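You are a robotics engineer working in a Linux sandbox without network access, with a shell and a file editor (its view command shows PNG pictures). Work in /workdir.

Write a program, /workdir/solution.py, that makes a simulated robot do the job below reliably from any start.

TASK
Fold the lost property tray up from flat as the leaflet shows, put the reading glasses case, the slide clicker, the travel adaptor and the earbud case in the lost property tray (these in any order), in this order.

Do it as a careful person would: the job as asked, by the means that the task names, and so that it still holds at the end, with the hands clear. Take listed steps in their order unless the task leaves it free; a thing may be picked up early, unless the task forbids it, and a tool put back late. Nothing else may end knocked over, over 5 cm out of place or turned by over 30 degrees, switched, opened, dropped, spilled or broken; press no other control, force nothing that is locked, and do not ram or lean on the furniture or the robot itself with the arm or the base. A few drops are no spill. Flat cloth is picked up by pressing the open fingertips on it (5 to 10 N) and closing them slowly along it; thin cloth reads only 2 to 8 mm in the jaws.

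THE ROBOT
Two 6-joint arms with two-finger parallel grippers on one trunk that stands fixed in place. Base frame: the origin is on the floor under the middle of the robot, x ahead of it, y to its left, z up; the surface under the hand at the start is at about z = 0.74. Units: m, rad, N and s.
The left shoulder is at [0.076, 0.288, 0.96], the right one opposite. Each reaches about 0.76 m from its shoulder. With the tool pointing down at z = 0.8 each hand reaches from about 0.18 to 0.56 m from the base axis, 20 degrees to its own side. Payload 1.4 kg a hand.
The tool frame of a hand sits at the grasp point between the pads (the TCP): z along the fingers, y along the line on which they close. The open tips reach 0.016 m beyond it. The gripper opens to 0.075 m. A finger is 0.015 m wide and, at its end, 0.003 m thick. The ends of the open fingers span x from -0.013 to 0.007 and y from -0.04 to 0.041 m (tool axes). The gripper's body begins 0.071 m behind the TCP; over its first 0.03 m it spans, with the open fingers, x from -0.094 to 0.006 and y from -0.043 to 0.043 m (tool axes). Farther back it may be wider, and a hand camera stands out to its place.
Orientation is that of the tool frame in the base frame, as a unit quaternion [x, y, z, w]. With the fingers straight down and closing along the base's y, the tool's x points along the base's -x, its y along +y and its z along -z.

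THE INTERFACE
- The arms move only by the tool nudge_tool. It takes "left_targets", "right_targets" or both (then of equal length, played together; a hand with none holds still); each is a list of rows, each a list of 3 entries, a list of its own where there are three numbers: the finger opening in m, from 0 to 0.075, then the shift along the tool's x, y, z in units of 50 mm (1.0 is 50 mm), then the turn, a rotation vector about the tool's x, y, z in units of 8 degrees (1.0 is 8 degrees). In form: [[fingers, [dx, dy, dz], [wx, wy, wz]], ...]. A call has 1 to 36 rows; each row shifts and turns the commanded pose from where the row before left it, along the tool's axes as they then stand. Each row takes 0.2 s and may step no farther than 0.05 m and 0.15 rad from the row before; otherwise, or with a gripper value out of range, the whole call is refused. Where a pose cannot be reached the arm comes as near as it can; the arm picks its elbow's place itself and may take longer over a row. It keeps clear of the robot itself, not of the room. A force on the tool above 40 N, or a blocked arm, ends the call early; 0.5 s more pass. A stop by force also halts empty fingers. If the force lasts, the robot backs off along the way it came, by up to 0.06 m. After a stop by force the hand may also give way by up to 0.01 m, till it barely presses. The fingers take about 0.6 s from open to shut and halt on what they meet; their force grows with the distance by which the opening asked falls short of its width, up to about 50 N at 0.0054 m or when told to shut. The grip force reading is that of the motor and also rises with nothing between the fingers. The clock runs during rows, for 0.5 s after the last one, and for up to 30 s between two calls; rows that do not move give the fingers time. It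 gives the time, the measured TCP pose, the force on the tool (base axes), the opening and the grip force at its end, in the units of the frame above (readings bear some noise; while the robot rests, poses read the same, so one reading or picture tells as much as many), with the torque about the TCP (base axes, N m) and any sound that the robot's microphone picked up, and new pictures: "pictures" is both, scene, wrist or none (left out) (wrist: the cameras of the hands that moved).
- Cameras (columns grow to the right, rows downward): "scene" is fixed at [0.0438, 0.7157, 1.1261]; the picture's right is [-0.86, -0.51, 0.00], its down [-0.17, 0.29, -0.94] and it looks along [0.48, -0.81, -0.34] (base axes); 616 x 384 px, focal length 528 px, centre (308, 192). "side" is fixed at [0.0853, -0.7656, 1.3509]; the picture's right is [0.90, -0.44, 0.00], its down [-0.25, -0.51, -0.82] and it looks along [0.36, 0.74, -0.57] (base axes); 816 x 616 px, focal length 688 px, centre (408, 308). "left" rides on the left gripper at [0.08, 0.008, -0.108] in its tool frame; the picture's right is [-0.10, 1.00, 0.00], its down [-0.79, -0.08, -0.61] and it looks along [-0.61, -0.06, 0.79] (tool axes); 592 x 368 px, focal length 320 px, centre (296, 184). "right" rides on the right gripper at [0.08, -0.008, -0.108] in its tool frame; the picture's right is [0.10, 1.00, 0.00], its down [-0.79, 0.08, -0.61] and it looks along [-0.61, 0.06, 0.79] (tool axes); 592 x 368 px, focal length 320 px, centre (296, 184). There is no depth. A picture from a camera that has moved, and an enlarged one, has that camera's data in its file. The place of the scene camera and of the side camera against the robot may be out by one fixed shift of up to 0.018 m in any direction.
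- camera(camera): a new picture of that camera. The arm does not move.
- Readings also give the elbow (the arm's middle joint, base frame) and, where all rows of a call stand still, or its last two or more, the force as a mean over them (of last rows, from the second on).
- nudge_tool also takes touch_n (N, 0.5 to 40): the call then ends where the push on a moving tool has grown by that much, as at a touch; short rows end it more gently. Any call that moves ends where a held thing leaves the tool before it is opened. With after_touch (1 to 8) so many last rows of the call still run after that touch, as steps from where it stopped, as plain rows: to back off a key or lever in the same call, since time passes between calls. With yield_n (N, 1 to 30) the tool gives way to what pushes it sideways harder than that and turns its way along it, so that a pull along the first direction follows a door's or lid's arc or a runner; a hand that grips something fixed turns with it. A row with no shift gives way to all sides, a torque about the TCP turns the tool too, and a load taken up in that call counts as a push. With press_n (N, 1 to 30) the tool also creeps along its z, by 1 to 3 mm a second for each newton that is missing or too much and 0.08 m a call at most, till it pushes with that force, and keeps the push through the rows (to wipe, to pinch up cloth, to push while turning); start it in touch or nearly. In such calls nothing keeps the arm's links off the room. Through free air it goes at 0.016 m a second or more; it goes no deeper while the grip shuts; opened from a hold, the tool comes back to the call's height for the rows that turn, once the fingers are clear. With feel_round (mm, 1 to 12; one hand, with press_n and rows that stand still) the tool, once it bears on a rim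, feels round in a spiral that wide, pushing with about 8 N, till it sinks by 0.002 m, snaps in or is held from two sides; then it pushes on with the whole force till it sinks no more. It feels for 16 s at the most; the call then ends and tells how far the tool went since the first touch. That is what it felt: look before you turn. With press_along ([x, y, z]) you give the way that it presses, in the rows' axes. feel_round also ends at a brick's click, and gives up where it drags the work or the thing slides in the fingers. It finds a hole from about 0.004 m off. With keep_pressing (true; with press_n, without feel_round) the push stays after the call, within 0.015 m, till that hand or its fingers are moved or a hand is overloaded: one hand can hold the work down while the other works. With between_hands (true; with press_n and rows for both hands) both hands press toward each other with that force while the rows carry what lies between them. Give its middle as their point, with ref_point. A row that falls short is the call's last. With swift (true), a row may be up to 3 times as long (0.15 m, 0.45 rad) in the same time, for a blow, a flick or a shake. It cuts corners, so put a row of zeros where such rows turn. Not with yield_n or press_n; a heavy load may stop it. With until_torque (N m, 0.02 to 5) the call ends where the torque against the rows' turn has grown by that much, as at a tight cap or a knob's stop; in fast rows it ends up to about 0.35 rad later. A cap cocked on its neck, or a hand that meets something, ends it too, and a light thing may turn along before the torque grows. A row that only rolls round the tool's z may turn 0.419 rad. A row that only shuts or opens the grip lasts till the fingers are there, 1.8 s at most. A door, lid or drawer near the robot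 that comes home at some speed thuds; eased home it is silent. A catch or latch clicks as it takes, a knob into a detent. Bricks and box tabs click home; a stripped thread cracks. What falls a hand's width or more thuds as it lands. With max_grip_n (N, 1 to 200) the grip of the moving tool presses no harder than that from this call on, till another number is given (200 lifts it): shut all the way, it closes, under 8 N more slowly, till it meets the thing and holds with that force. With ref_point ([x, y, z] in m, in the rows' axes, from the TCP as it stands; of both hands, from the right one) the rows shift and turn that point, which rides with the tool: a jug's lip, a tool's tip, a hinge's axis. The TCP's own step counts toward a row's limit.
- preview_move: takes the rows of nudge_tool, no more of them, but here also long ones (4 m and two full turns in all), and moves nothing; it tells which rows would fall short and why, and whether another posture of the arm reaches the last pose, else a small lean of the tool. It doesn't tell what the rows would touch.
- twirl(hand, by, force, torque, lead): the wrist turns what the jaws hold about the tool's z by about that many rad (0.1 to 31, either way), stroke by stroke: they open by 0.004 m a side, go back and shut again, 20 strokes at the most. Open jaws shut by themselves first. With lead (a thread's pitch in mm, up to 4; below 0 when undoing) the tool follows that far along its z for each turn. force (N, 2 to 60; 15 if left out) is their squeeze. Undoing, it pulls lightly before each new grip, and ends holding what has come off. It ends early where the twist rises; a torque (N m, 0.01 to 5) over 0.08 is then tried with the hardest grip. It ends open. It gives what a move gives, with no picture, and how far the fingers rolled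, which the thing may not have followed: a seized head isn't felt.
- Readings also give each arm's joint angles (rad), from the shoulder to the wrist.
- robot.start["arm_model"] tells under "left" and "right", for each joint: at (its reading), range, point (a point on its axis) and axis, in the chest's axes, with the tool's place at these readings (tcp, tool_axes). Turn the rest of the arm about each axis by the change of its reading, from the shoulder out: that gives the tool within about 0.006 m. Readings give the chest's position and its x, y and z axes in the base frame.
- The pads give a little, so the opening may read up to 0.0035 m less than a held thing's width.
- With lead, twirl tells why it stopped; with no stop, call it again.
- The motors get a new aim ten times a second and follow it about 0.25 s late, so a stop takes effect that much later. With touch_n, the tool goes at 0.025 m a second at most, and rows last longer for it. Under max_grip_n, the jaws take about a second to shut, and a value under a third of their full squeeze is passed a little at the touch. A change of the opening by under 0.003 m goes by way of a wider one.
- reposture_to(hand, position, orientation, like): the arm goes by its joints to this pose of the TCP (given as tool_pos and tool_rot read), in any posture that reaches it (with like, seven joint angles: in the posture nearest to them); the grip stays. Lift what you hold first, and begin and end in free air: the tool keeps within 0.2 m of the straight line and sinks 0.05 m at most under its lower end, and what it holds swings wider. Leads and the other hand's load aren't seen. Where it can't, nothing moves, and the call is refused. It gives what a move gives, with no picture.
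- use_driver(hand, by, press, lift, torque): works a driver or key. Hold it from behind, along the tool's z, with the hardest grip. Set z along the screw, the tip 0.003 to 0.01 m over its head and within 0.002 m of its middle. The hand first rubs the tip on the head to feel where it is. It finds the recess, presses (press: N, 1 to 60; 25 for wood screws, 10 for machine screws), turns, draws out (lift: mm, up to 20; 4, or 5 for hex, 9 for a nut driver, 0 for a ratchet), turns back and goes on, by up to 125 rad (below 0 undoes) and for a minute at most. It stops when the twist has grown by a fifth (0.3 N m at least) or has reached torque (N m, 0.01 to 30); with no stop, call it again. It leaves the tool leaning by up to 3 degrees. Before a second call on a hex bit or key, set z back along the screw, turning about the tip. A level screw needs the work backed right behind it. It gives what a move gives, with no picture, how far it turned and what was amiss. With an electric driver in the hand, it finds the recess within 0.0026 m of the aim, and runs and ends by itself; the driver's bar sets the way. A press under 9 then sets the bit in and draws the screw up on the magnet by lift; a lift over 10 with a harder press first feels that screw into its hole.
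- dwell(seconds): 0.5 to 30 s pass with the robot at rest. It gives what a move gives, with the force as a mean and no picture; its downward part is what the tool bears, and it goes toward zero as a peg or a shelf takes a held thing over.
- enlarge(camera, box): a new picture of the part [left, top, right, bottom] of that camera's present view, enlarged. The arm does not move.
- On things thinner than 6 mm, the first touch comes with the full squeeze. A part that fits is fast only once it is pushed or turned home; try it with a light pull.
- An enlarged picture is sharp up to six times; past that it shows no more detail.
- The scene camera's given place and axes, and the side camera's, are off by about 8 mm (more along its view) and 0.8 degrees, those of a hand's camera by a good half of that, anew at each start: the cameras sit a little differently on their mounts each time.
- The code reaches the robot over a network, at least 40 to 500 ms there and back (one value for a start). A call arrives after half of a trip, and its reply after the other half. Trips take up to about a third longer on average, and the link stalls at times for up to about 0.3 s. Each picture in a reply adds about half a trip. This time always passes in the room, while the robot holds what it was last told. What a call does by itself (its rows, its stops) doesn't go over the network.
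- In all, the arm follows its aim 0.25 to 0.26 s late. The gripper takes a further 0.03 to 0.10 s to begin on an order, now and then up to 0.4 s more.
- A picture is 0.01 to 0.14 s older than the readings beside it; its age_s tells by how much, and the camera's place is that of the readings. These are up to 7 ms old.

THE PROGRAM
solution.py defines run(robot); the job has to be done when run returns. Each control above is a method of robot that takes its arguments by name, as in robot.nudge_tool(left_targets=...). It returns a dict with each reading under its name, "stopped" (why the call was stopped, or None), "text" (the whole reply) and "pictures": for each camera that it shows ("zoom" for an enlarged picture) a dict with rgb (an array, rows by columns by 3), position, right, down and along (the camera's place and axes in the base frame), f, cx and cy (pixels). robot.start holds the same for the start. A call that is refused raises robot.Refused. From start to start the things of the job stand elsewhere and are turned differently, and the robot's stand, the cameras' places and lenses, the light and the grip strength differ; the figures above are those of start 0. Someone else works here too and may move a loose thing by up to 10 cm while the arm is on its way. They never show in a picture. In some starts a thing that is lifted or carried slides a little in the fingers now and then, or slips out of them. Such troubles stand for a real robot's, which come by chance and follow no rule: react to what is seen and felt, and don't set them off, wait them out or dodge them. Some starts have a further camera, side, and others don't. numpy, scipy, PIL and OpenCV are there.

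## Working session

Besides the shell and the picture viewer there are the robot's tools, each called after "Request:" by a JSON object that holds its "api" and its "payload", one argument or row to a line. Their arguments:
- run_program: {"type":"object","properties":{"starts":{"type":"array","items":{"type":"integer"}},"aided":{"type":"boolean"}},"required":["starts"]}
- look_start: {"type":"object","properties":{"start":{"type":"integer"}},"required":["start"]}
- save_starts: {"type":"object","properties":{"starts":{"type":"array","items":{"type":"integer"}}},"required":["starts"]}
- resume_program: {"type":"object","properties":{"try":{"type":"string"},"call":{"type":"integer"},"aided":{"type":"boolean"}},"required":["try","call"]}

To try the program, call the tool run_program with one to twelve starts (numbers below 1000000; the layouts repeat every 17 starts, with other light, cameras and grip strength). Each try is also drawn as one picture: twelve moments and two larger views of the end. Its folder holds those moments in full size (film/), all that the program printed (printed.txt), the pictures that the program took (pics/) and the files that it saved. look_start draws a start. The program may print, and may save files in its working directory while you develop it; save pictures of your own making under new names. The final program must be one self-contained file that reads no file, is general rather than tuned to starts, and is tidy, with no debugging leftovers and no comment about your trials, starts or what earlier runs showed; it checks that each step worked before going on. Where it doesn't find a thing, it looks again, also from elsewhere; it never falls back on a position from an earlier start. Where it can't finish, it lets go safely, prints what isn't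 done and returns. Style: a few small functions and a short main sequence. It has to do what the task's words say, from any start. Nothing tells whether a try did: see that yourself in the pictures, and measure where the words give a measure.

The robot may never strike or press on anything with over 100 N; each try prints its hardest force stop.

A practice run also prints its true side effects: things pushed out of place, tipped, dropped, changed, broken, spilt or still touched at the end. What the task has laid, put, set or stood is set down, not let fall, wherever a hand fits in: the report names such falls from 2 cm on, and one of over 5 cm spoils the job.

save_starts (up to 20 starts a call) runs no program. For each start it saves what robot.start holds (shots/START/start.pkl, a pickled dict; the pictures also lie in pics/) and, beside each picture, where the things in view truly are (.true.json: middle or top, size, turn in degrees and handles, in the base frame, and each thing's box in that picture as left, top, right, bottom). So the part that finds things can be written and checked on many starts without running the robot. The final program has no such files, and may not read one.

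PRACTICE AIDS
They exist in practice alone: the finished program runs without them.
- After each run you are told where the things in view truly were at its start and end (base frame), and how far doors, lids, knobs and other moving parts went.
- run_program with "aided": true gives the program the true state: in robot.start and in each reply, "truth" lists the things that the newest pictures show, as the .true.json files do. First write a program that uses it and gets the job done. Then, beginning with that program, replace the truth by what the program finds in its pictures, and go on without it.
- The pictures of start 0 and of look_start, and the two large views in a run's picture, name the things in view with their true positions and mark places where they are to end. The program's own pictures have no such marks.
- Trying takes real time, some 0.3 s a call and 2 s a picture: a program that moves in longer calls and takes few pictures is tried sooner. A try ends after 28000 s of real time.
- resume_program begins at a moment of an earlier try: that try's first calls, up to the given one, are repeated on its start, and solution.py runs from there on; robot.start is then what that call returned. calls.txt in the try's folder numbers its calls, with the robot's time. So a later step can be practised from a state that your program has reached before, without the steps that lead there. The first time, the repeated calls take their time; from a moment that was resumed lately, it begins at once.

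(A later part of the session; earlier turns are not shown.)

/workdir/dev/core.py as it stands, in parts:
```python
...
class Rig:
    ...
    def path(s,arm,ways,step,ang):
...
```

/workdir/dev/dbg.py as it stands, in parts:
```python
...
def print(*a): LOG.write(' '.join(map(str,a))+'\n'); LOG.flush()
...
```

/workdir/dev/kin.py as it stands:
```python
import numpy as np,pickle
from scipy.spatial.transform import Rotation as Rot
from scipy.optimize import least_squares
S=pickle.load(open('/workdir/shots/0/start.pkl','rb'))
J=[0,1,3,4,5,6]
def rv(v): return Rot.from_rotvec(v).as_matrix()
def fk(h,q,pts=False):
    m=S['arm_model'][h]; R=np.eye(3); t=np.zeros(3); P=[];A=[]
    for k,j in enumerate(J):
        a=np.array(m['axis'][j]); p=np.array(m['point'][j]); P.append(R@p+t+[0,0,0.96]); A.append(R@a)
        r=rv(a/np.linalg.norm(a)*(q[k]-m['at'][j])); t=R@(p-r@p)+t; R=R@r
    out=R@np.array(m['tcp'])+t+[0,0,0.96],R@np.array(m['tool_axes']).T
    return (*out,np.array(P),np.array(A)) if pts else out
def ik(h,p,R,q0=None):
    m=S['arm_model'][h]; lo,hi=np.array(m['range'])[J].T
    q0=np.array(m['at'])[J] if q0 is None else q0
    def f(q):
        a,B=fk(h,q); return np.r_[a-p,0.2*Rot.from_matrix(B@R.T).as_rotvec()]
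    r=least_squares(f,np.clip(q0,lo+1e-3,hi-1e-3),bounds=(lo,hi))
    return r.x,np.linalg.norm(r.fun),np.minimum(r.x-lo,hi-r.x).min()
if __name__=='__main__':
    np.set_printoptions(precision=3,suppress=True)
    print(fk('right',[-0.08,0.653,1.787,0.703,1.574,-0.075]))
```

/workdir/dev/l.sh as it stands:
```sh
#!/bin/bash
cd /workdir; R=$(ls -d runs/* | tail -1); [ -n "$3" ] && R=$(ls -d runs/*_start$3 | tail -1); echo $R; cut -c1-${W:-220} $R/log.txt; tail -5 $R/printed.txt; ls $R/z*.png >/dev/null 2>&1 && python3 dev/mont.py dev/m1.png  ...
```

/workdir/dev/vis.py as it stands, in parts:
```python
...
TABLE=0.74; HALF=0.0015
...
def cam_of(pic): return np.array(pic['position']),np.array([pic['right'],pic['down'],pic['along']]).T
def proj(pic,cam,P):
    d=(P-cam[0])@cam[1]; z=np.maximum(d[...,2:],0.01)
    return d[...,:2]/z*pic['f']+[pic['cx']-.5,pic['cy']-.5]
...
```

View /workdir/start0/pics/000_side.png

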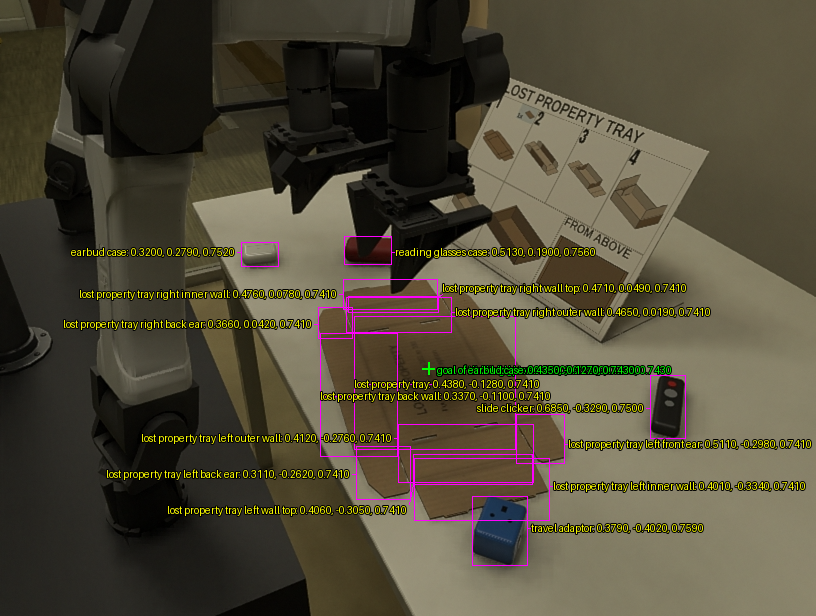

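View /workdir/start0/pics/000_scene.png

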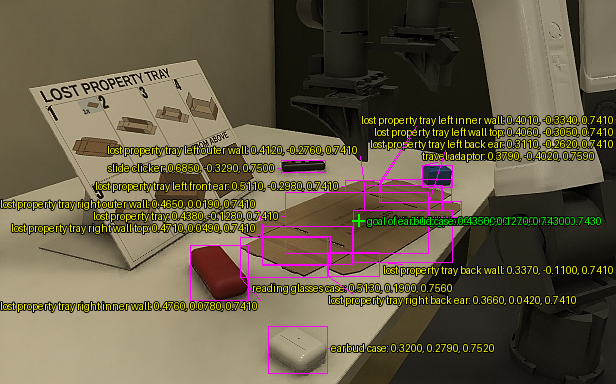

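```bash
cd /workdir; ls runs | tail -5; cat shots/4/pics/000_side.true.json 2>/dev/null | head -c 3500 || ls shots/4 shots/4/pics; nproc; free -g; python3 -c "import mujoco" 
```

```text
023_start4
024_start4
025_start4
026_start4
027_start4
{"time_s": 0.0, "things": [{"name": "lost property tray", "centre": [0.401, -0.001, 0.741], "size": [0.246, 0.153, 0.003], "yaw": 97.0, "tilt": 0, "foot_top_z": [0.74, 0.743], "box": [293, 342, 462, 456]}, {"name": "reading glasses case", "centre": [0.439, 0.33, 0.756], "size": [0.052, 0.125, 0.032], "yaw": -54.0, "tilt": 0, "foot_top_z": [0.74, 0.772], "box": [90, 430, 188, 485]}, {"name": "lost property tray inside", "top": [0.397, -0.002, 0.743], "size": [0.202, 0.126], "yaw": 97.0}, {"name": "slide clicker", "centre": [0.426, -0.485, 0.75], "size": [0.034, 0.105, 0.02], "yaw": 120.0, "tilt": 0, "foot_top_z": [0.74, 0.76], "box": [551, 280, 610, 305]}, {"name": "travel adaptor", "centre": [0.309, -0.352, 0.759], "size": [0.044, 0.054, 0.038], "yaw": -102.0, "tilt": 0, "foot_top_z": [0.74, 0.778], "box": [557, 320, 598, 357]}, {"name": "earbud case", "centre": [0.292, 0.314, 0.752], "size": [0.06, 0.046, 0.024], "yaw": 23.0, "tilt": 0, "foot_top_z": [0.74, 0.764], "box": [159, 502, 209, 550]}, {"name": "lost property tray right back ear", "centre": [0.282, 0.14, 0.741], "handles": [[0.283, 0.171, 0.741]], "moves": "turns", "axis": [0.99, 0.12, 0.0], "pivot": [0.284, 0.106, 0.741], "now": 0.0, "shut_open": [90.0, 0.0], "box": [309, 456, 354, 489]}, {"name": "lost property tray right outer wall", "centre": [0.384, 0.148, 0.741], "moves": "turns", "axis": [0.99, 0.12, 0.0], "pivot": [0.387, 0.121, 0.741], "now": 0.0, "shut_open": [90.0, 0.0], "box": [301, 428, 333, 470]}, {"name": "lost property tray right wall top", "centre": [0.38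, 0.177, 0.741], "moves": "turns", "axis": [0.99, 0.12, 0.0], "pivot": [0.381, 0.174, 0.741], "now": 0.0, "shut_open": [90.0, 0.0]}, {"name": "lost property tray right inner wall", "centre": [0.377, 0.207, 0.741], "handles": [[0.375, 0.225, 0.741]], "moves": "turns", "axis": [0.99, 0.12, 0.0], "pivot": [0.38, 0.181, 0.741], "now": 0.0, "shut_open": [90.0, 0.0], "box": [206, 428, 222, 452]}, {"name": "lost property tray back wall", "centre": [0.299, -0.013, 0.741], "moves": "turns", "axis": [-0.12, 0.99, 0.0], "pivot": [0.325, -0.01, 0.741], "now": 0.0, "shut_open": [90.0, 0.0], "box": [334, 383, 486, 471]}, {"name": "lost property tray right front ear", "centre": [0.485, 0.164, 0.741], "handles": [[0.477, 0.193, 0.741]], "moves": "turns", "axis": [0.99, 0.12, 0.0], "pivot": [0.49, 0.13, 0.741], "now": 0.0, "shut_open": [90.0, 0.0]}, {"name": "lost property tray left back ear", "centre": [0.318, -0.166, 0.741], "handles": [[0.326, -0.196, 0.741]], "moves": "turns", "axis": [-0.99, -0.12, 0.0], "pivot": [0.312, -0.132, 0.741], "now": 0.0, "shut_open": [90.0, 0.0], "box": [463, 367, 509, 399]}, {"name": "lost property tray front wall", "centre": [0.504, 0.011, 0.741], "moves": "turns", "axis": [0.12, -0.99, 0.0], "pivot": [0.477, 0.008, 0.741], "now": 0.0, "shut_open": [90.0, 0.0], "box": [291, 330, 396, 392]}, {"name": "lost property tray left wall top", "centre": [0.422, -0.18, 0.741], "moves": "turns", "axis": [-0.99, -0.12, 0.0], "pivot": [0.422, -0.176, 0.741], "now": 0.0, "shut_open": [90.0, 0.0], "box": [423, 330, 487, 369]}, {"name": "lost property tray left outer wall", "centre": [0.419, -0.15, 0.741], "moves": "turns", "axis": [-0.99, -0.12, 0.0], "pivot": [0.416, -0.124, 0.741], "now": 0.0, "shut_open": [90.0, 0.0], "box": [398, 330, 487, 383]}]}2
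               total        used        free      shared  buff/cache   available
Mem:               3           0           3           0           0           3
Swap:              0           0           0
```

```bash
cd /workdir; for e in e8 e9 e10 e11; do echo "== $e"; cut -c1-210 dev/$e.py; done; ls runs; cat dev/dry.py
```

```text
== e8
def tips(g,a):
    p,R=a.true(); return [(g.local(p+R@[0.006,k*(a.width/2+0.0015),0.016])*1000).round().astype(int).tolist() for k in(1,-1)]
def ratchet(g,A,E,yaw,L,over,name,gap=0.04,rise=0.01):
    E=np.array([*E,0]); d=Rz(yaw)@[-1,0,0]; w=gap+0.003
    def P(s,z,lead=0,up=0,lean=0,gp=gap):
        "tip +y leads by lead and is higher by up; s,z are the middle's"
        R=Rz(yaw+np.degrees(lead/w))@tool(0,-lean,np.degrees(up/w)); return g.at(*(E+s*d+[0,0,z]),R,gp,(0.006,0,0.016))
    def sh(t): print(t,tips(g,A),state(g))
    g.swing({A:P(-0.012,0.06,0.004)}); g.go({A:P(-0.01,0.01,0.004)},hold=1); g.settle([A]); sh(name+' above')
    g.go({A:P(-0.01,-0.003,0.004)},step=0.005); sh(' down')
    g.go({A:P(over,-0.001,0.004)},step=0.005); sh(' push')
    g.go({A:P(over,rise/2,0.004,rise)},step=0.003,ang=0.06); sh(' lift'); snap(g,A,name+'lift')
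    g.go({A:P(over,rise/2,-0.006,rise)},step=0.003,ang=0.06); sh(' swap'); snap(g,A,name+'swap')
    g.go({A:P(over,0.02,-0.006,rise,10)},step=0.005,ang=0.06); sh(' up')
    g.go({A:P(over,0.012,0,0,20)},step=0.005,ang=0.06); sh(' level'); snap(g,A,name+'level')
    return P
def run(robot):
    g=Rig(robot); survey(g); L,R=g.arms; print(state(g))
    for A,B,b,over in((L,R,1,0.018),):
        H=lambda z:g.at(0,-0.06*b,z,tool(0,0,15*b),0)
        g.swing({B:H(0.08)}); g.go({B:H(-0.025)},step=0.01)
        P=ratchet(g,A,(0,0.233*b),90*b,0.11,over,f'end{b}')
        for s,z in((0.03,0.025),(0.05,0.03),(0.07,0.03),(0.09,0.03),(0.105,0.03)):
            g.go({A:P(s,z,0,0,20)},step=0.005); print('  ',s,tips(g,A),state(g))
        zoom(g,g.W(0,0.12*b,0.04),0.2,'held','side' if b<0 else 'scene')
        g.go({A:P(0.0,0.04,0,0,20)},step=0.01); print('  back',state(g))
        for i in range(3): g.note(robot.dwell(seconds=5)); print('    ',state(g))
        g.go({A:P(-0.02,0.12,0,0,20),B:H(0.12)}); g.swing({a:home(a) for a in g.arms})
== e9
def roll_lift(g,A,E,dyaw,yaw,over,name,creep=0,gap=0.075,rise=0.009,r0=-3,r1=35,tw=8):
    """dyaw: direction of push; yaw: tool yaw (+-90 from dyaw)"""
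    E=np.array([*E,0]); d=Rz(dyaw)@[1,0,0]; sg=-np.sign(tool(yaw)[:,1]@d); off=np.array([-0.007,sg*gap/2,0.016])
    def P(s,z,roll,twist,lean=0):
        "s,z of the heel; twist>0: heel leads"
        R=rv(np.radians(lean)*np.cross(d,[0,0,1]))@Rz(yaw-sg*twist)@tool(0,roll); return g.at(*(E+s*d+[0,0,z]),R,gap,off)
    def sh(t):
        p,R=A.true(); print(t,[(g.local(p+R@[x,off[1],0.016])*1000).round(1).tolist() for x in(-0.007,0.006)],state(g))
    g.swing({A:P(-0.012,0.06,r0,tw,5)}); g.go({A:P(-0.008,0.01,r0,tw,5)},hold=1); g.settle([A]); sh(name+' above')
    g.go({A:P(-0.008,-0.003,r0,tw,5)},step=0.005); sh(' down')
    g.go({A:P(over,-0.001,r0,tw,5)},step=0.005); sh(' push')
    g.go({A:P(over,rise,r0,tw,5)},step=0.004); sh(' lift')
    for i in range(creep): g.note(g.robot.dwell(seconds=2)); print('    ',state(g))
    g.go({A:P(over,rise+0.002,r1,tw,5)},ang=0.1); sh(' roll')
    g.go({A:P(over,rise+0.002,r1,-tw,20)},ang=0.1); sh(' swap'); snap(g,A,name+'swap')
    g.go({A:P(over+0.003,0.025,r1,-tw,20)},step=0.005); sh(' up')
    return P,sh
def run(robot):
    g=Rig(robot); survey(g); L,R=g.arms; print(state(g))
    for A,B,b,over in((L,R,1,0.018),(R,L,-1,0.025)):
        H=lambda z:g.at(0,-0.06*b,z,tool(0,0,15*b),0)
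        g.swing({B:H(0.08)}); g.go({B:H(-0.025)},step=0.01)
        P,sh=roll_lift(g,A,(0,0.233*b),-90*b,0,over,f'end{b}',3*(b>0))
        for s,z in((0.03,0.04),(0.05,0.04),(0.07,0.04),(0.09,0.04),(0.105,0.04)):
            g.go({A:P(s,z,35,0,20)},step=0.005); sh(f'  {s}')
        zoom(g,g.W(0,0.12*b,0.04),0.2,'held','side' if b<0 else 'scene')
        g.go({A:P(0.0,0.04,35,0,20)},step=0.01); print('  back',state(g))
        for i in range(2): g.note(robot.dwell(seconds=5)); print('    ',state(g))
        g.go({A:P(-0.02,0.15,35,0,20),B:H(0.12)}); g.swing({a:home(a) for a in g.arms})
== e10
def roll_lift(g,A,E,dyaw,yaw,over,name,creep=0,gap=0.075,rise=0.009,r0=-3,r1=35,tw=8):
    """dyaw: direction of push; yaw: tool yaw (+-90 from dyaw)"""
    E=np.array([*E,0]); d=Rz(dyaw)@[1,0,0]; sg=-np.sign(tool(yaw)[:,1]@d); off=np.array([-0.007,sg*gap/2,0.016])
    def P(s,z,roll,twist,lean=0):
        "s,z of the heel; twist>0: heel leads"
        R=rv(np.radians(lean)*np.cross(d,[0,0,1]))@Rz(yaw-sg*twist)@tool(0,roll); return g.at(*(E+s*d+[0,0,z]),R,gap,off)
    def sh(t):
        p,R=A.true(); print(t,[(g.local(p+R@[x,off[1],0.016])*1000).round(1).tolist() for x in(0.006,)],(Rz(-g.pose[2])@A.force).round(1),state(g))
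    g.swing({A:P(-0.012,0.06,r0,tw,5)}); g.go({A:P(-0.008,0.01,r0,tw,5)},hold=1); g.settle([A]); sh(name+' above')
    g.go({A:P(-0.008,-0.003,r0,tw,5)},step=0.005); sh(' down')
    g.go({A:P(over,-0.001,r0,tw,5)},step=0.005); sh(' push')
    g.go({A:P(over,rise,r0,tw,5)},step=0.004); sh(' lift')
    for i in range(creep): g.note(g.robot.dwell(seconds=2)); print('    ',state(g))
    g.go({A:P(over,rise+0.002,r1,tw,5)},ang=0.1); sh(' roll')
    g.go({A:P(over,rise+0.002,r1,-tw,20)},ang=0.1); sh(' swap'); snap(g,A,name+'swap')
    g.go({A:P(over+0.003,0.025,r1,-tw,20)},step=0.005); sh(' up')
    return P,sh
def run(robot):
    g=Rig(robot); survey(g); L,R=g.arms; print(state(g))
    A,B=R,L; Y=-0.0
    H=lambda z,y=0.04,x=0.11:g.at(x,y,z,Rz(-50)@tool(0,20),0.075)
    g.swing({B:H(0.08)}); g.go({B:H(-0.035)},step=0.01); print('hold',B.force)
    P,sh=roll_lift(g,A,(-0.1293,Y),0,90,0.03,'near',rise=0.012)
    for a in np.radians([30,40,50,60]):
        g.go({A:P(0.053-0.04*np.cos(a),0.04*np.sin(a)+0.01,35,0,20)},step=0.005); sh(f'  {np.degrees(a):.0f}')
    zoom(g,g.W(-0.05,0,0.04),0.2,'held','side')
    g.go({A:P(-0.01,0.03,35,0,20)},step=0.01); sh('  back')
    g.go({B:[H(0.02),H(0.02,0.12,0.06),H(-0.035,0.12,0.06)]},step=0.015); Y=-0.02
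    T=lambda a,r=0.04:g.at(-0.0765-r*np.cos(np.radians(a)),Y,r*np.sin(np.radians(a)),tool(90,15,20),0.075,(0.006,0.0375,0.016))
    g.go({A:P(-0.015,0.015,20,0,15)},step=0.01); g.go({A:T(20,0.055)},step=0.01); a0=30
    for a in(90,90,115,140,165):
        g.go({A:[T(k) for k in np.arange(a0,a+1,5)]},hold=1); sh(f'fold {a}'); a0=a-50
        g.go({A:[T(k) for k in np.arange(a,a0-1,-10)]}); sh('   back')
        g.note(robot.dwell(seconds=5)); print('    ',state(g))
    zoom(g,g.W(-0.05,0,0.04),0.2,'end','side')
    g.note(robot.dwell(seconds=30)); print('    ',state(g))
== e11
def refit(g):
    "aided: follow the blank's true movement"
    t=g.truth['tray']; now=np.r_[t['centre'][:2],t['yaw']%180-90]
    if hasattr(g,'t0'): g.pose=g.pose+now-g.t0
    g.t0=now
def run(robot):
    g=Rig(robot); survey(g); L,A=g.arms; print(state(g)); refit(g)
    Y=-0.03; a=0.012; Lw=0.053
    def P(z,th,gap,w=None,rho0=-2.4):
        c,s=a+Lw*np.cos(np.radians(th)),Lw*np.sin(np.radians(th)); w=np.hypot(c,s) if w is None else w
        return g.at(-0.0765+a,Y,z,tool(90,-rho0-np.degrees(np.arctan2(s,c))),gap,(0,-w/2,0.016))
    def sh(t): p,R=A.true(); print(t,[(g.local(p+R@[0,k*A.width/2,0.016])*1000).round(1)[::2].tolist() for k in(1,-1)],round(A.width*1e3,1),g.r['right_grip_force'],A.force,state(g))
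    for press,grip in((0.05,18),(0.052,26)):
        g.swing({A:P(0.06,0,0.075,0.075)},max_grip_n=grip); g.go({A:P(0.012,0,0.075,0.075)},hold=1); g.settle([A]); sh('above')
        g.go({A:P(-press,0,0.075,0.075)},hold=1,step=0.008); sh('down')
        g.go({A:P(-press,0,0.0)},hold=6); sh('close'); snap(g,A,'close')
        for th in(8,15,20,25,30,38,45,60,75):
            g.go({A:P(-press,th,0.0)},hold=1,ang=0.03); sh(th)
            if A.width<0.03: break
        zoom(g,g.W(-0.08,Y,0.02),0.1,'end','side')
        g.go({A:(None,None,0.075)},hold=4); sh('open')
        g.go({A:P(0.08,20,0.075)}); sh('up'); refit(g)
        if max(t.get('now',0) for t in g.truth.values())>8: break
002_start4
003_start4
004_start4
005_start4
006_start4
007_start16
008_start16
009_start11
009_start16
009_start7
010_start16
011_start16
012_start16
013_start16
014_start16
015_start16
016_start4
017_start4
018_start4
019_start4
020_start16
021_start4
022_start8
023_start4
024_start4
025_start4
026_start4
027_start4
"""kinematic dry run of solution.py: python3 dev/dry.py START"""
import sys,json,glob,pickle,os; sys.path.insert(0,'/workdir/dev')
from kin import *
class Fake:
    class Refused(Exception): pass
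    def __init__(s,n):
        s.start=pickle.load(open(f'/workdir/shots/{n}/start.pkl','rb')); T={}
        for f in glob.glob(f'/workdir/shots/{n}/pics/*.true.json'):
            for t in json.load(open(f))['things']: T[t['name']]=t
        s.start['truth']=list(T.values()); s.r=dict(s.start); s.n=0
        s.P={h:(np.array(s.r[h+'_tool_pos']),Rot.from_quat(s.r[h+'_tool_rot']).as_matrix()) for h in('left','right')}
        s.q={h:np.array(s.r[h+'_joint angles'])[J] for h in s.P}
    def nudge_tool(s,**kw):
        s.n+=1; bad=[]; n=max(len(kw.get(h+'_targets',[])) for h in s.P); dmin=9
        for i in range(n):
            for h in s.P:
                if h+'_targets' not in kw: continue
                g,d,w=kw[h+'_targets'][i]; p,R=s.P[h]
                p=p+R@np.array(d)*0.05; R=R@rv(np.array(w)*np.radians(8)); s.P[h]=p,R
                if np.any(d) or np.any(w):
                    s.q[h],e,m=ik(h,p,R,s.q[h])
                    if e>1e-3 or m<0.03: bad.append((h,i,round(e,3),round(m,2),s.q[h].round(2).tolist()))
                s.r[h+'_tool_pos']=list(p); s.r[h+'_tool_rot']=list(Rot.from_matrix(R).as_quat()); s.r[h+'_finger_gap']=g
                s.r[h+'_joint angles']=list(np.insert(s.q[h],2,0))
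            A=[]
            for h in s.P:
                p,R,P,_=fk(h,s.q[h],True)
                loc=np.array([[0,0,0],[-0.02,0,-0.07],[-0.07,0,-0.07],[-0.044,0,-0.11],[-0.044,0,-0.16],[0.08,0,-0.108]])
                A.append((np.vstack([p+loc@R.T,P[3],P[4]]),np.array([0.01,0.045,0.045,0.035,0.04,0.02,0.05,0.05])))
            D=np.linalg.norm(A[0][0][:,None]-A[1][0][None],axis=2)-A[0][1][:,None]-A[1][1][None]; dmin=min(dmin,D.min())
        if bad: print('call',s.n,'REACH',bad[0],len(bad))
        if dmin<0.05: print('call',s.n,'CLOSE',round(dmin,3))
        s.r['text']=''; return dict(s.r,pictures={k:dict(v) for k,v in s.start['pictures'].items()})
    def __getattr__(s,k):
        def f(**kw):
            s.n+=1; r=dict(s.r); r['pictures']=dict(s.start['pictures'],zoom=s.start['pictures']['scene']); r['text']=''; return r
        return f
src=open('/workdir/solution.py').read(); os.makedirs('/tmp/dry',exist_ok=True); os.chdir('/tmp/dry')
G={}; exec(src,G); G['calibrate']=lambda g,p:None; G['run'](Fake(int(sys.argv[1]))); print('dry done')
```

```bash
cd /workdir; grep -l "swap" runs/*/printed.txt runs/*/log.txt 2>/dev/null; grep -A4 " lift" runs/012_start16/printed.txt runs/012_start16/log.txt 2>/dev/null | cut -c1-200 | head -14; cat dev/e15.py | cut -c1-200; cut -c1-260 runs/021_start4/log.txt | head -30
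```

```text
runs/014_start16/log.txt
runs/015_start16/log.txt
runs/017_start4/log.txt
runs/025_start4/log.txt
runs/027_start4/log.txt
def ang(g,key):
    return next(t['now'] for k,t in g.truth.items() if 'now' in t and tkey(g,k)==key)
def trial(g,A,a,Y,S,N,M0,top,d=0.016):
    out=np.array([a,0,0.]); yaw=-90*A.side; sg=-np.sign(tool(yaw)[:,1]@out); key='F' if a>0 else 'N'
    def P(x,z,rho,gap,w=None,down=0,M=0,inw=0):
        return g.at(a*(0.0765-x),Y,z,tool(yaw,a*rho),gap,(0,sg*(gap if w is None else w)/2,0.016),(-a*inw,0,-down),(0,-a*M,0))
    g.go({A:P(d,0.012,-2.4,0.075)},hold=1,max_grip_n=S); g.settle([A])
    g.go({A:P(d,0.003,-2.4,0.075,down=10,M=M0)})
    g.go({A:P(d,0.003,-2.4,0.05,0.053+d,12,M0)},hold=6); L=[f'closed {A.width*1e3:.1f} {g.r[A.name+"_grip_force"]:.0f}']
    w=A.width
    for rho in(-2.4,1,4,6,8,10,12,14,16,19,22,26,30):
        g.go({A:P(d,0.003,rho,0.05,w,N,0.012*max(rho,0)+0.1*(rho>0),2)})
        p,R=A.true(); tips=[g.local(p+R@[0,k*A.width/2,0.016])*1e3 for k in(-sg,sg)]
        th=ang(g,key); L.append(f'{th:.1f}:{A.width*1e3:.1f}/{g.r[A.name+"_grip_force"]:.0f}/{tips[0][2]-tips[1][2]:.1f}')
        if A.width<0.052 or th>top: break
    print(key,'S',S,'N',N,'M0',M0,(Rz(-g.pose[2])@A.force).round(),' '.join(L))
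    g.go({A:[P(d,0.003,-2.4,0.075,down=3),P(d,0.02,-2.4,0.075)]},hold=1); refit(g)
def run(robot):
    g=Rig(robot); survey(g); L,A=g.arms; print(state(g)); refit(g)
    for a in(-1,1):
        g.swing({A:g.at(a*0.1,-0.085,0.06,tool(90),0.075)})
        for S,N,M0,top in((4,20,-0.7,12.5),(7,20,-0.7,12.5),(7,20,0,12.5),(10,20,-0.7,12.5),(14,22,-0.7,12.5),(14,22,-0.7,40),(17,24,-0.7,40)):
            trial(g,A,a,-0.085,S,N,M0,top)
        print(state(g))
        p,R=A.goal; g.go({A:(p+[0,0,0.06],R,None)})
coarse [0.41 0.   6.  ]
CAL [ 0.3932 -0.0026  6.8803] 1312 1633 0.18 [2, 2] [(array([ 0.5, -0.6, -0.5,  2. ,  1.1,  1.5]), array([-0.3,  0.4, -2. ])), (array([ 1.2, -0.9, -0.2,  1.2,  2.5, -1.5]), array([-1.5, -2.9,  2.3]))]
 | tray 8,1,1 0 tilt 0
hold [[4, 112, 5], [4, 112, 5]] 0.0 45.6 [-2 -2 26]  | tray 8,1,1 0 tilt 0
down [[-142, -87, 2], [-67, -86, 4]] 74.9 0.0 [ 1  1 28]  | tray 8,1,1 0 tilt 0
close [[-128, -87, 3], [-66, -86, 6]] 62.0 22.3 [-5 -1 29] oR=0.5 | tray 8,1,1 0 tilt 0
13 [[-127, -88, 21], [-73, -87, 7]] 55.5 15.8 [-7 -1 29] N=18.1 oR=0.5 | tray 8,1,1 0 tilt 0
30 [[-124, -88, 35], [-81, -88, 9]] 49.5 21.8 [-6  0 26] N=33.2 oR=0.5 | tray 8,1,1 0 tilt 0
open [[-149, -86, 6], [-79, -85, 6]] 69.6 0.1 [ 2  2 22] N=9.9 oR=0.5 | tray 8,1,1 0 tilt 0
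close [[-126, -86, 6], [-77, -86, 7]] 49.9 22.1 [ 0  1 24] N=9.1 oR=0.6 | tray 8,1,1 0 tilt 0
30 [[-122, -87, 34], [-80, -87, 8]] 49.4 22.7 [-2  0 24] N=40.4 oR=0.6 | tray 8,1,1 0 tilt 0
open [[-148, -86, 6], [-79, -86, 6]] 69.8 0.1 [ 0  0 25] N=13.4 oR=0.6 | tray 8,1,1 0 tilt 0
close [[-126, -85, 6], [-77, -84, 7]] 49.1 23.4 [-3 -2 26] N=12.8 oR=0.7 | tray 8,1,1 -1 tilt 0
30 [[-122, -87, 34], [-80, -87, 9]] 48.3 23.8 [ 1  0 25] N=44.4 oR=0.7 | tray 8,1,1 -1 tilt 0
clamp [[-119, -86, 27], [-99, -86, 25]] 20.1 60.1 [-2  2 26] F=0.3 N=37.8 oL=0.6 oR=0.8 | tray 9,1,1 0 tilt 0
over [[-103, -88, 44], [-91, -88, 39]] 13.2 60.4 [-3  0 22] F=0.3 N=65.7 oL=0.6 oR=0.8 | tray 9,1,1 0 tilt 0
30 s [[-103, -88, 44], [-91, -88, 39]] 13.2 60.4 [-3  0 22] F=0.3 N=68.0 oL=0.6 oR=0.8 | tray 9,1,1 0 tilt 0
free [[-120, -82, 24], [-45, -82, 25]] 74.8 0.0 [-2  0  1] F=0.3 N=45.2 oL=0.6 oR=0.8 | tray 9,1,1 0 tilt 0
 push 95 [[11, -93, 46], [82, -92, 70]] 75.1 0.7 [-10  -5   0] F=0.3 N=96.4 eFL=1.1 oL=1.5 oR=0.4 | tray 63,13,4 22 tilt 1
 push 120 [[74, -79, 40], [141, -79, 74]] 75.1 1.2 [-9 -5  3] F=0.3 N=103.3 eFL=1.3 iR=2.5 oL=1.0 oR=1.8 tR=2.9 | tray 94,31,1 37 tilt 0
 push 135 [[72, -85, 17], [140, -84, 48]] 75.1 0.4 [-15  -7   5] F=0.3 N=98.9 eFL=1.3 iR=2.8 oL=0.9 oR=1.9 tR=3.2 | tray 95,31,1 38 tilt 0
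free [[-107, -88, 30], [-32, -86, 29]] 74.8 0.0 [ 3  2 -1] F=0.3 N=54.9 eFL=1.3 iR=2.8 oL=1.5 oR=2.0 tR=1.0 | tray 95,31,3 38 tilt 1
 push 95 [[-9, -70, 48], [64, -69, 66]] 74.8 0.0 [-7 -3  1] F=0.3 N=54.9 eFL=1.3 iR=2.8 oL=1.5 oR=2.0 tR=1.0 | tray 95,31,3 38 tilt 1
 push 120 [[80, -60, 45], [146, -61, 80]] 74.8 0.0 [-8 -4  1] F=0.3 N=54.9 eFL=1.3 iR=1.1 oL=1.5 oR=2.0 tR=1.0 | tray 95,31,3 38 tilt 1
 push 155 [[90, -55, 5], [157, -55, 39]] 74.8 0.1 [-4 -2  9] F=0.3 N=54.8 eFL=1.3 eNR=0.3 iR=2.6 oL=1.0 oR=2.0 tR=3.0 | tray 95,31,1 38 tilt 0
free [[-99, -86, 35], [-25, -85, 34]] 74.7 0.0 [ 3  1 -1] F=0.3 N=43.1 eFL=1.3 eNR=0.3 iR=2.6 oL=0.9 oR=2.0 tR=1.7 | tray 95,30,2 37 tilt 0
 push 95 [[-43, -73, 42], [31, -72, 51]] 74.7 0.1 [ 7  3 -1] F=0.3 N=43.1 eFL=1.3 eNR=0.3 iR=2.6 oL=0.9 oR=2.0 tR=1.7 | tray 95,30,2 37 tilt 0
 push 120 [[47, -63, 36], [117, -63, 63]] 74.7 0.0 [-9 -5  1] F=0.3 N=43.0 eFL=1.3 eNR=0.3 iR=2.6 oL=0.9 oR=2.1 tR=1.7 | tray 95,30,1 37 tilt 0
 push 175 [[77, -55, 8], [145, -54, 38]] 74.0 0.0 [-1 -1 22] F=0.3 N=43.0 eFL=1.3 eNR=0.3 iR=1.7 oL=0.9 oR=2.1 tR=1.7 | tray 95,30,1 37 tilt 0
free [[-81, -86, 42], [-6, -85, 41]] 74.7 0.0 [ 7  4 -2] F=0.3 N=42.0 eFL=1.2 eNR=0.3 iR=1.7 oL=0.9 oR=0.4 tR=1.1 | tray 92,28,1 36 tilt 0
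```

```bash
cd /workdir; grep -A5 " lift" runs/014_start16/log.txt | cut -c1-160 | head -12; for r in 022_start8 023_start4 024_start4; do echo == $r; head -3 runs/$r/log.txt | tail -1 | cut -c1-100; done; grep -h " S " runs/02[2-4]*/log.txt | cut -c1-250 | head -14
```

```text
 lift [[-21, 218, 12], [20, 223, 3]]  | tray 7,-8,1 -2 tilt 0
 swap [[-22, 220, 12], [19, 215, 2]]  | tray 7,-8,1 -2 tilt 0
 up [[-21, 218, 23], [20, 212, 13]]  | tray 7,-8,1 -2 tilt 0
 level [[-21, 213, 12], [22, 213, 11]]  | tray 7,-8,1 -2 tilt 0
   0.03 [[-22, 202, 24], [21, 202, 23]]  | tray 7,-7,1 -2 tilt 0
   0.05 [[-24, 182, 27], [19, 182, 26]]  | tray 7,-7,1 -2 tilt 0
== 022_start8
 | tray 5,3,1 -1 tilt 0
== 023_start4
 | tray 8,0,1 0 tilt 0
== 024_start4
 | tray 8,0,1 0 tilt 0
N S 4 N 20 M0 -0.7 [ 2.  0. 22.] closed 66.8 3 0.2:66.7/2/-3.1 4.6:66.2/5/0.9 7.6:66.1/4/3.8 0.0:64.9/0/6.5 0.0:51.8/0/6.1
N S 7 N 20 M0 -0.7 [-5.  0. 22.] closed 64.4 10 0.9:64.4/10/-2.4 4.6:64.5/10/1.0 8.9:63.9/9/5.1 10.8:63.8/8/6.6 13.4:63.6/8/9.1
N S 7 N 20 M0 0 [-0.  2. 20.] closed 61.4 7 0.1:61.4/7/-2.6 4.0:61.3/6/1.0 7.6:61.2/6/4.3 9.5:61.1/5/6.4 0.0:50.0/0/6.9
N S 10 N 20 M0 -0.7 [-8. -0. 23.] closed 64.7 11 0.3:64.2/10/-3.0 4.1:64.1/9/0.5 7.7:64.0/8/3.9 10.3:63.9/8/6.2 13.1:63.6/7/8.8
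N S 14 N 22 M0 -0.7 [-6. -0. 23.] closed 67.0 13 0.2:67.0/13/-3.2 4.6:67.2/12/0.9 8.2:67.1/11/4.3 10.5:67.0/10/6.4 13.5:66.6/9/9.2
N S 14 N 22 M0 -0.7 [-2.  2. 23.] closed 65.1 8 0.2:64.8/17/-3.1 4.1:64.7/17/0.5 8.1:64.6/16/4.3 10.5:64.5/14/6.4 12.9:64.4/14/8.7 0.1:51.7/0/8.3
N S 17 N 24 M0 -0.7 [-0.  0. 24.] closed 67.5 12 0.7:67.4/12/-2.9 4.6:67.3/11/0.7 8.2:67.2/11/4.1 11.0:66.6/17/6.6 13.4:67.1/16/9.0 16.2:66.2/14/11.6 18.8:66.1/13/14.0 21.2:65.8/10/16.0 24.4:65.4/15/18.9 27.8:64.8/13/21.6 31.4:61.7/11/24.5 11.4:49.9/
F S 4 N 20 M0 -0.7 [ 3.  1. 21.] closed 66.9 7 -0.0:66.7/7/-2.5 3.9:66.6/6/1.2 7.5:66.3/5/4.4 10.4:66.2/5/7.3 0.0:49.6/0/6.2
F S 7 N 20 M0 -0.7 [ 8.  1. 19.] closed 63.5 5 0.7:63.5/5/-2.2 0.6:57.9/0/2.0 0.6:51.6/0/3.7
F S 7 N 20 M0 0 [ 2. -0. 18.] closed 62.7 6 1.8:62.7/7/-1.0 5.3:62.6/5/2.2 8.5:62.6/5/5.1 10.8:62.6/4/7.8 0.0:50.0/0/7.7
F S 10 N 20 M0 -0.7 [ 5.  2. 21.] closed 62.8 14 0.7:62.7/14/-2.2 5.0:62.6/13/2.2 8.1:62.5/12/5.0 10.3:62.5/11/6.9 12.6:62.5/10/8.8
F S 14 N 22 M0 -0.7 [ 6.  1. 22.] closed 65.1 12 0.6:65.1/12/-2.4 4.8:65.2/11/1.7 8.6:64.9/10/5.0 10.8:64.6/9/7.0 13.3:64.5/9/9.3
F S 14 N 22 M0 -0.7 [ 0.  0. 24.] closed 58.3 14 2.1:58.2/14/-1.1 5.6:58.0/13/2.1 9.0:58.1/12/5.3 10.9:57.7/11/7.1 13.4:58.0/11/9.3 15.8:57.9/10/11.6 17.9:57.5/10/13.4 20.0:57.4/8/15.2 22.3:56.4/11/17.2 25.5:56.1/10/19.9 28.8:55.6/8/22.5 9.6:49.6/0/2
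F S 17 N 24 M0 -0.7 [-3. -2. 24.] closed 51.7 4 11.9:51.7/10/-0.2
```

```bash
cd /workdir; cut -c1-200 runs/025_start4/log.txt | head -36; sed -n 1,22p dev/e17.py | cut -c1-200
```

```text
coarse [0.41 0.   6.  ]
CAL [ 0.3935 -0.0023  6.836 ] 1314 1632 0.17 [2, 2] [(array([ 0.4, -0.6, -0.5,  2. ,  1.2,  1.4]), array([-0.3,  0.4, -2. ])), (array([ 1.2, -0.9, -0.3,  1.2,  2.5, -1.5]), array([-1.2, -2.6,  2.4]))]
 | tray 8,0,1 0 tilt 0
F d=16 0°/53mm/9N/(8,-3,12) 18°/52mm/14N/(6,-3,28) 33°/52mm/10N/(6,-3,27) -> 11.3 [ 0.3935 -0.0023  6.836 ]
STOP stopped in row 4 (left hand): the force on the tool passed its limit at 40 N (the readings are from after the stop); the commanded pose is now the measured one []
F d=17 11°/64mm/17N/(3,-1,27) 30°/62mm/15N/(5,-2,29) 48°/58mm/9N/(4,-3,26) 21°/53mm/0N/(2,0,2) -> 21.4 [ 0.3905 -0.0043  6.836 ]
F d=20 -0°/54mm/8N/(3,-4,30) 10°/25mm/0N/(6,-5,29) 10°/0mm/28N/(0,-1,29) 10°/0mm/28N/(-3,-1,22) top 60 10°/0mm/28N/(-0,0,18) -> 10.5 [0.4035 0.0027 5.836 ]
F d=17 11°/71mm/13N/(5,-0,31) 31°/69mm/9N/(7,-2,30) 51°/64mm/10N/(7,-1,30) 59°/54mm/7N/(2,4,29) -> 28.7 [ 0.3985 -0.0003  6.836 ]
F d=23 29°/70mm/15N/(3,-2,30) 58°/60mm/9N/(7,-3,29) 97°/38mm/0N/(-1,1,32) 134°/15mm/6N/(1,-2,27) 132°/2mm/60N/(-5,4,22) top 60 145°/3mm/60N/(0,-2,20) -> 77.6 [ 0.4045 -0.0013  6.836 ]
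N d=16 0°/61mm/13N/(-3,1,15) 0°/40mm/0N/(-2,0,28) -> 0.1 [ 0.3945 -0.0063  7.836 ]
N d=16 0°/62mm/11N/(-2,1,15) 1°/40mm/0N/(2,-2,29) -> 0.9 [ 0.3925 -0.0063  7.836 ]
N d=16 1°/61mm/13N/(-4,-1,17) 0°/43mm/0N/(3,-2,30) -> 0.5 [ 0.3905 -0.0063  7.836 ]
N d=16 0°/61mm/11N/(-1,-0,15) 0°/41mm/0N/(1,-0,28) -> 0.1 [ 0.3885 -0.0063  7.836 ]
N d=16 0°/62mm/14N/(-2,0,16) 0°/40mm/0N/(-1,1,28) -> 0.1 [ 0.3855 -0.0063  7.836 ]
N d=16 0°/61mm/10N/(-2,-1,17) 0°/40mm/0N/(-1,3,27) -> 0.1 [ 0.3835 -0.0063  7.836 ]
N d=16 0°/62mm/13N/(-2,-1,16) 0°/41mm/0N/(2,-2,27) -> 0.1 [ 0.3815 -0.0063  7.836 ]
N d=16 0°/61mm/14N/(-2,1,17) 0°/40mm/0N/(1,0,29) -> 0.1 [ 0.3795 -0.0063  7.836 ]
hold [[-6, -114, 6], [-6, -116, 6]] 2.7 0.0 [-1 -1 21] F=77.1 eFL=-7.9 eFR=-7.9 eNR=0.3 | tray 8,0,1 0 tilt 0
eNL 0°/27mm/0N/(2,-0,4) 0°/0mm/0N/(-5,5,1) 0°/0mm/0N/(-3,6,1) -> F=77.1 eFL=-7.9 eFR=-7.8 eNR=0.3 | tray 8,0,1 0 tilt 0
eFL 11°/15mm/0N/(-6,5,0) 82°/2mm/16N/(8,-5,-4) 141°/3mm/20N/(4,-3,-1) -> F=76.8 eFL=72.3 eFR=-7.8 eNR=0.6 oR=0.7 | tray 3,2,2 2 tilt 0
hold [[-16, 179, 3], [-16, 175, 4]] 4.6 0.1 [ 0  5 30] F=76.8 eFL=72.1 eFR=-7.8 eNR=0.4 iL=1.1 oR=0.7 tL=-0.8 | tray 6,-3,2 -1 tilt 0
eNR 0°/0mm/46N/(-1,1,0) 0°/0mm/46N/(-3,-1,0) 0°/0mm/46N/(-6,-5,1) -> F=76.8 eFL=72.1 eFR=-7.8 eNR=0.3 iL=1.1 tL=-0.8 | tray 8,0,2 0 tilt 0
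eFR 8°/2mm/60N/(1,-1,2) 85°/2mm/60N/(5,1,1) 150°/2mm/60N/(8,2,0) -> F=78.0 eFL=72.1 eFR=76.7 eNR=0.6 iL=1.2 oR=0.6 tL=-1.0 | tray 9,-0,2 1 tilt 0
hold [[-4, -61, 7], [-4, -64, 6]] 3.1 0.0 [ 4  1 20] F=77.9 eFL=72.0 eFR=76.7 eNR=0.6 iL=1.0 oL=0.7 oR=0.6 tL=-1.0 | tray 7,0,1 0 tilt 0
push u=127 z=0 gap=0.0 F=(-7,7) [1, -1, 1]  tray 8,1,1 0 tilt 0
lift u=114 z=1 gap=0.0 F=(-2,-1) [1, -1, 1]  tray 8,1,1 0 tilt 0
roll u=113 z=3 gap=0.0 F=(-4,16) [0, 0, 1]  tray 7,1,1 0 tilt 0
swap u=114 z=4 gap=0.0 F=(-11,27) [0, 0, 1]  tray 7,1,1 0 tilt 0
up u=89 z=41 gap=0.0 F=(0,2) [0, 0, 0]  tray 8,-0,1 0 tilt 0
  u=63 z=59 gap=0.0 F=(-1,1) [0, 0, 0]  tray 8,1,1 0 tilt 0
  u=34 z=69 gap=0.0 F=(-1,-1) [0, 0, 0]  tray 8,1,1 0 tilt 0
  u=2 z=80 gap=75.0 F=(-1,-2) [0, 0, 0]  tray 8,1,1 0 tilt 0
  u=-26 z=71 gap=75.0 F=(-1,0) [0, 0, 0]  tray 8,1,1 0 tilt 0
  u=-33 z=42 gap=75.0 F=(1,-0) [0, 0, 0]  tray 8,1,1 0 tilt 0
  u=-31 z=24 gap=75.0 F=(1,-2) [0, 0, 0]  tray 8,1,1 0 tilt 0
  u=-44 z=19 gap=56.7 F=(1,1) [0, 0, 0]  tray 8,1,1 0 tilt 0
sin=lambda a:np.sin(np.radians(a)); cos=lambda a:np.cos(np.radians(a))
def rise(g,A,dz,**kw): g.go({A:(A.goal[0]+[0,0,dz],A.goal[1],None)},**kw)
def cycle(g,A,a,Y,rest,S=15,N=26,inw=3):
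    yaw=-90*A.side; sg=-np.sign(tool(yaw)[0,1]*a); key='F' if a>0 else 'N'; d=min(0.069-0.053*cos(rest),0.03); r0=-2.4 if rest<5 else -1
    def P(z,rho,gap,w=None,down=0,M=0,inw=0,d=d):
        return g.at(a*(0.0765-d),Y,z,tool(yaw,a*rho),gap,(0,sg*(gap if w is None else w)/2,0.016),(-a*inw,0,-down),(0,-a*M,0))
    def width(rho):
        h=0.053*sin(rest)+d*sin(max(rho,0)); return d*cos(rho)+(np.sqrt(0.053**2-h*h) if h<0.043 and rest<40 else 0.003)
    g.go({A:P(0.1,10,0.075,d=0.04)},hold=2,pictures='wrist',max_grip_n=S); peek(g,A,'wall')
    g.go({A:[P(0.06,r0,0.075),P(0.011,r0,0.075)]},hold=1); g.settle([A]); L=[]
    if rest<5:
        g.go({A:P(0.003,r0,0.075,down=10,M=-0.7)}); g.go({A:P(0.003,r0,0.04,width(0),12,-0.7)},hold=6)
    else:
        g.go({A:P(0.003,r0,0.075,down=N-4)}); g.go({A:P(0.003,r0,0.0,width(0),N,0,2)},hold=5)
    L.append(brief(g,A,key)); shut=0.04 if rest<5 else 0
    for rs in((3,8,15),(22,30),(37,42))[:2 if rest<5 else 3]:
        g.go({A:[P(0.003,r,shut,width(r),N,min(0.3,0.1+0.012*r),inw) for r in rs]},ang=0.06); L.append(brief(g,A,key))
        if rest<5 and A.width<0.045 or A.width<0.02: break
    w=A.width
    if w<0.02 and rest>10:
        top=60 if a>0 else 52
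        while top>30 and A.joints(*P(0.003,top,0,d=0)[:2],load=P(0.003,top,0,0,14,0.7,d=0)[3]) is None: top-=2
```

```bash
cd /workdir; cat > dev/top.py <<'E'
import sys,pickle,json,glob; sys.path.insert(0,'/workdir/dev')
from vis import *
ims=[]
for n in map(int,sys.argv[1:]):
    st=pickle.load(open(f'shots/{n}/start.pkl','rb')); c=0.0025
    X,Y=np.meshgrid(np.arange(0.85,0.1,-c),np.arange(0.62,-0.62,-c),indexing='ij'); P=np.stack([X,Y,0*X+TABLE],-1)
    out=np.zeros(X.shape+(3,),np.uint8)
    for k in ('left','right','scene','side'):
        if k not in st['pictures']: continue
        pic=st['pictures'][k]; cam=cam_of(pic); uv=proj(pic,cam,P).astype(np.float32)
        im=cv2.remap(pic['rgb'],uv[...,0],uv[...,1],cv2.INTER_LINEAR); out=np.where((im.sum(2)>out.sum(2)*1.25)[...,None],im,out)
    out=np.clip(out[...,::-1]*1.5,0,255).astype(np.uint8).copy()
    for x in(0.2,0.3,0.4,0.5,0.6,0.7): cv2.putText(out,f'-{x}',(0,int((0.85-x)/c)+4),0,0.35,(0,255,0))
    cv2.putText(out,str(n),(470,20),0,0.6,(0,255,255),2); ims.append(out)
while len(ims)%3: ims.append(0*ims[0])
cv2.imwrite('dev/m1.png',np.vstack([np.hstack(ims[i:i+3]) for i in range(0,len(ims),3)]))
E
python3 dev/top.py 5 12 15 2 9 16 14 11 6
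```

```text
(no output)
```

View /workdir/dev/m1.png

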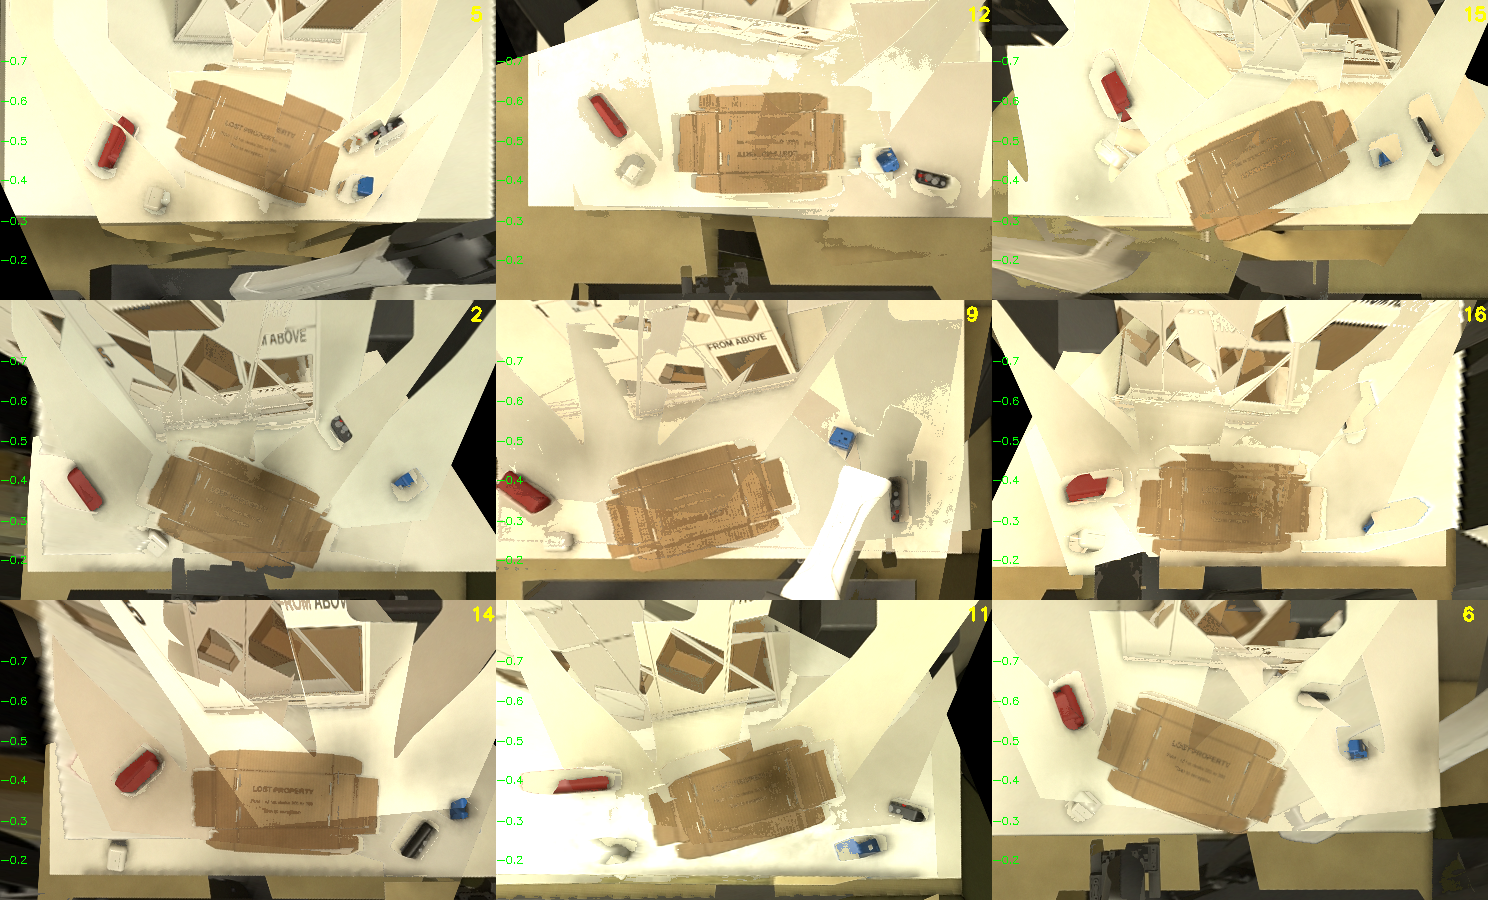

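```bash
cd /workdir; cat > dev/sv.py <<'E'
import sys,pickle,glob,numpy as np,cv2
S=pickle.load(open(glob.glob(f'runs/{sys.argv[1]}*/shots.pkl')[0],'rb'))
for i,s in enumerate(S): print(i,s['tag'],s['arm'],{k:round(v) for k,v in s['ang'].items() if abs(v)>2},end='; ')
ims=[np.clip(S[int(i)]['rgb'][...,::-1]*1.3,0,255).astype(np.uint8) for i in sys.argv[2:]]
cv2.imwrite('dev/m1.png',np.vstack([np.hstack(ims[i:i+2]) for i in range(0,len(ims),2)]))
E
python3 dev/sv.py 025 0 1 2 5
```

```text
0 wall left {}; 1 wall left {'F': 11}; 2 wall left {'F': 21}; 3 wall left {'F': 10}; 4 wall left {'F': 29}; 5 wall left {'eFL': -8, 'F': 78, 'eFR': -8}; 6 wall left {'eFL': -8, 'F': 78, 'eFR': -8}; 7 wall left {'eFL': -8, 'F': 77, 'eFR': -8}; 8 wall left {'eFL': -8, 'F': 77, 'eFR': -8}; 9 wall left {'eFL': -8, 'F': 77, 'eFR': -8}; 10 wall left {'eFL': -8, 'F': 77, 'eFR': -8}; 11 wall left {'eFL': -8, 'F': 77, 'eFR': -8}; 12 wall left {'eFL': -8, 'F': 77, 'eFR': -8}; 13 ear left {'eFL': -8, 'F': 77, 'eFR': -8}; 14 ear left {'eFL': -8, 'F': 77, 'eFR': -8}; 15 ear right {'eFL': 72, 'F': 77, 'eFR': -8}; 16 ear right {'eFL': 72, 'F': 77, 'eFR': -8}; 17 end left {'eFL': 72, 'F': 78, 'eFR': 77}; 18 locked left {'eFL': 72, 'F': 77, 'eFR': 77}; 19 end right {'eFL': 72, 'F': 77, 'eFR': 77}; 20 locked right {'eFL': 72, 'F': 78, 'eFR': 77}; 
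```

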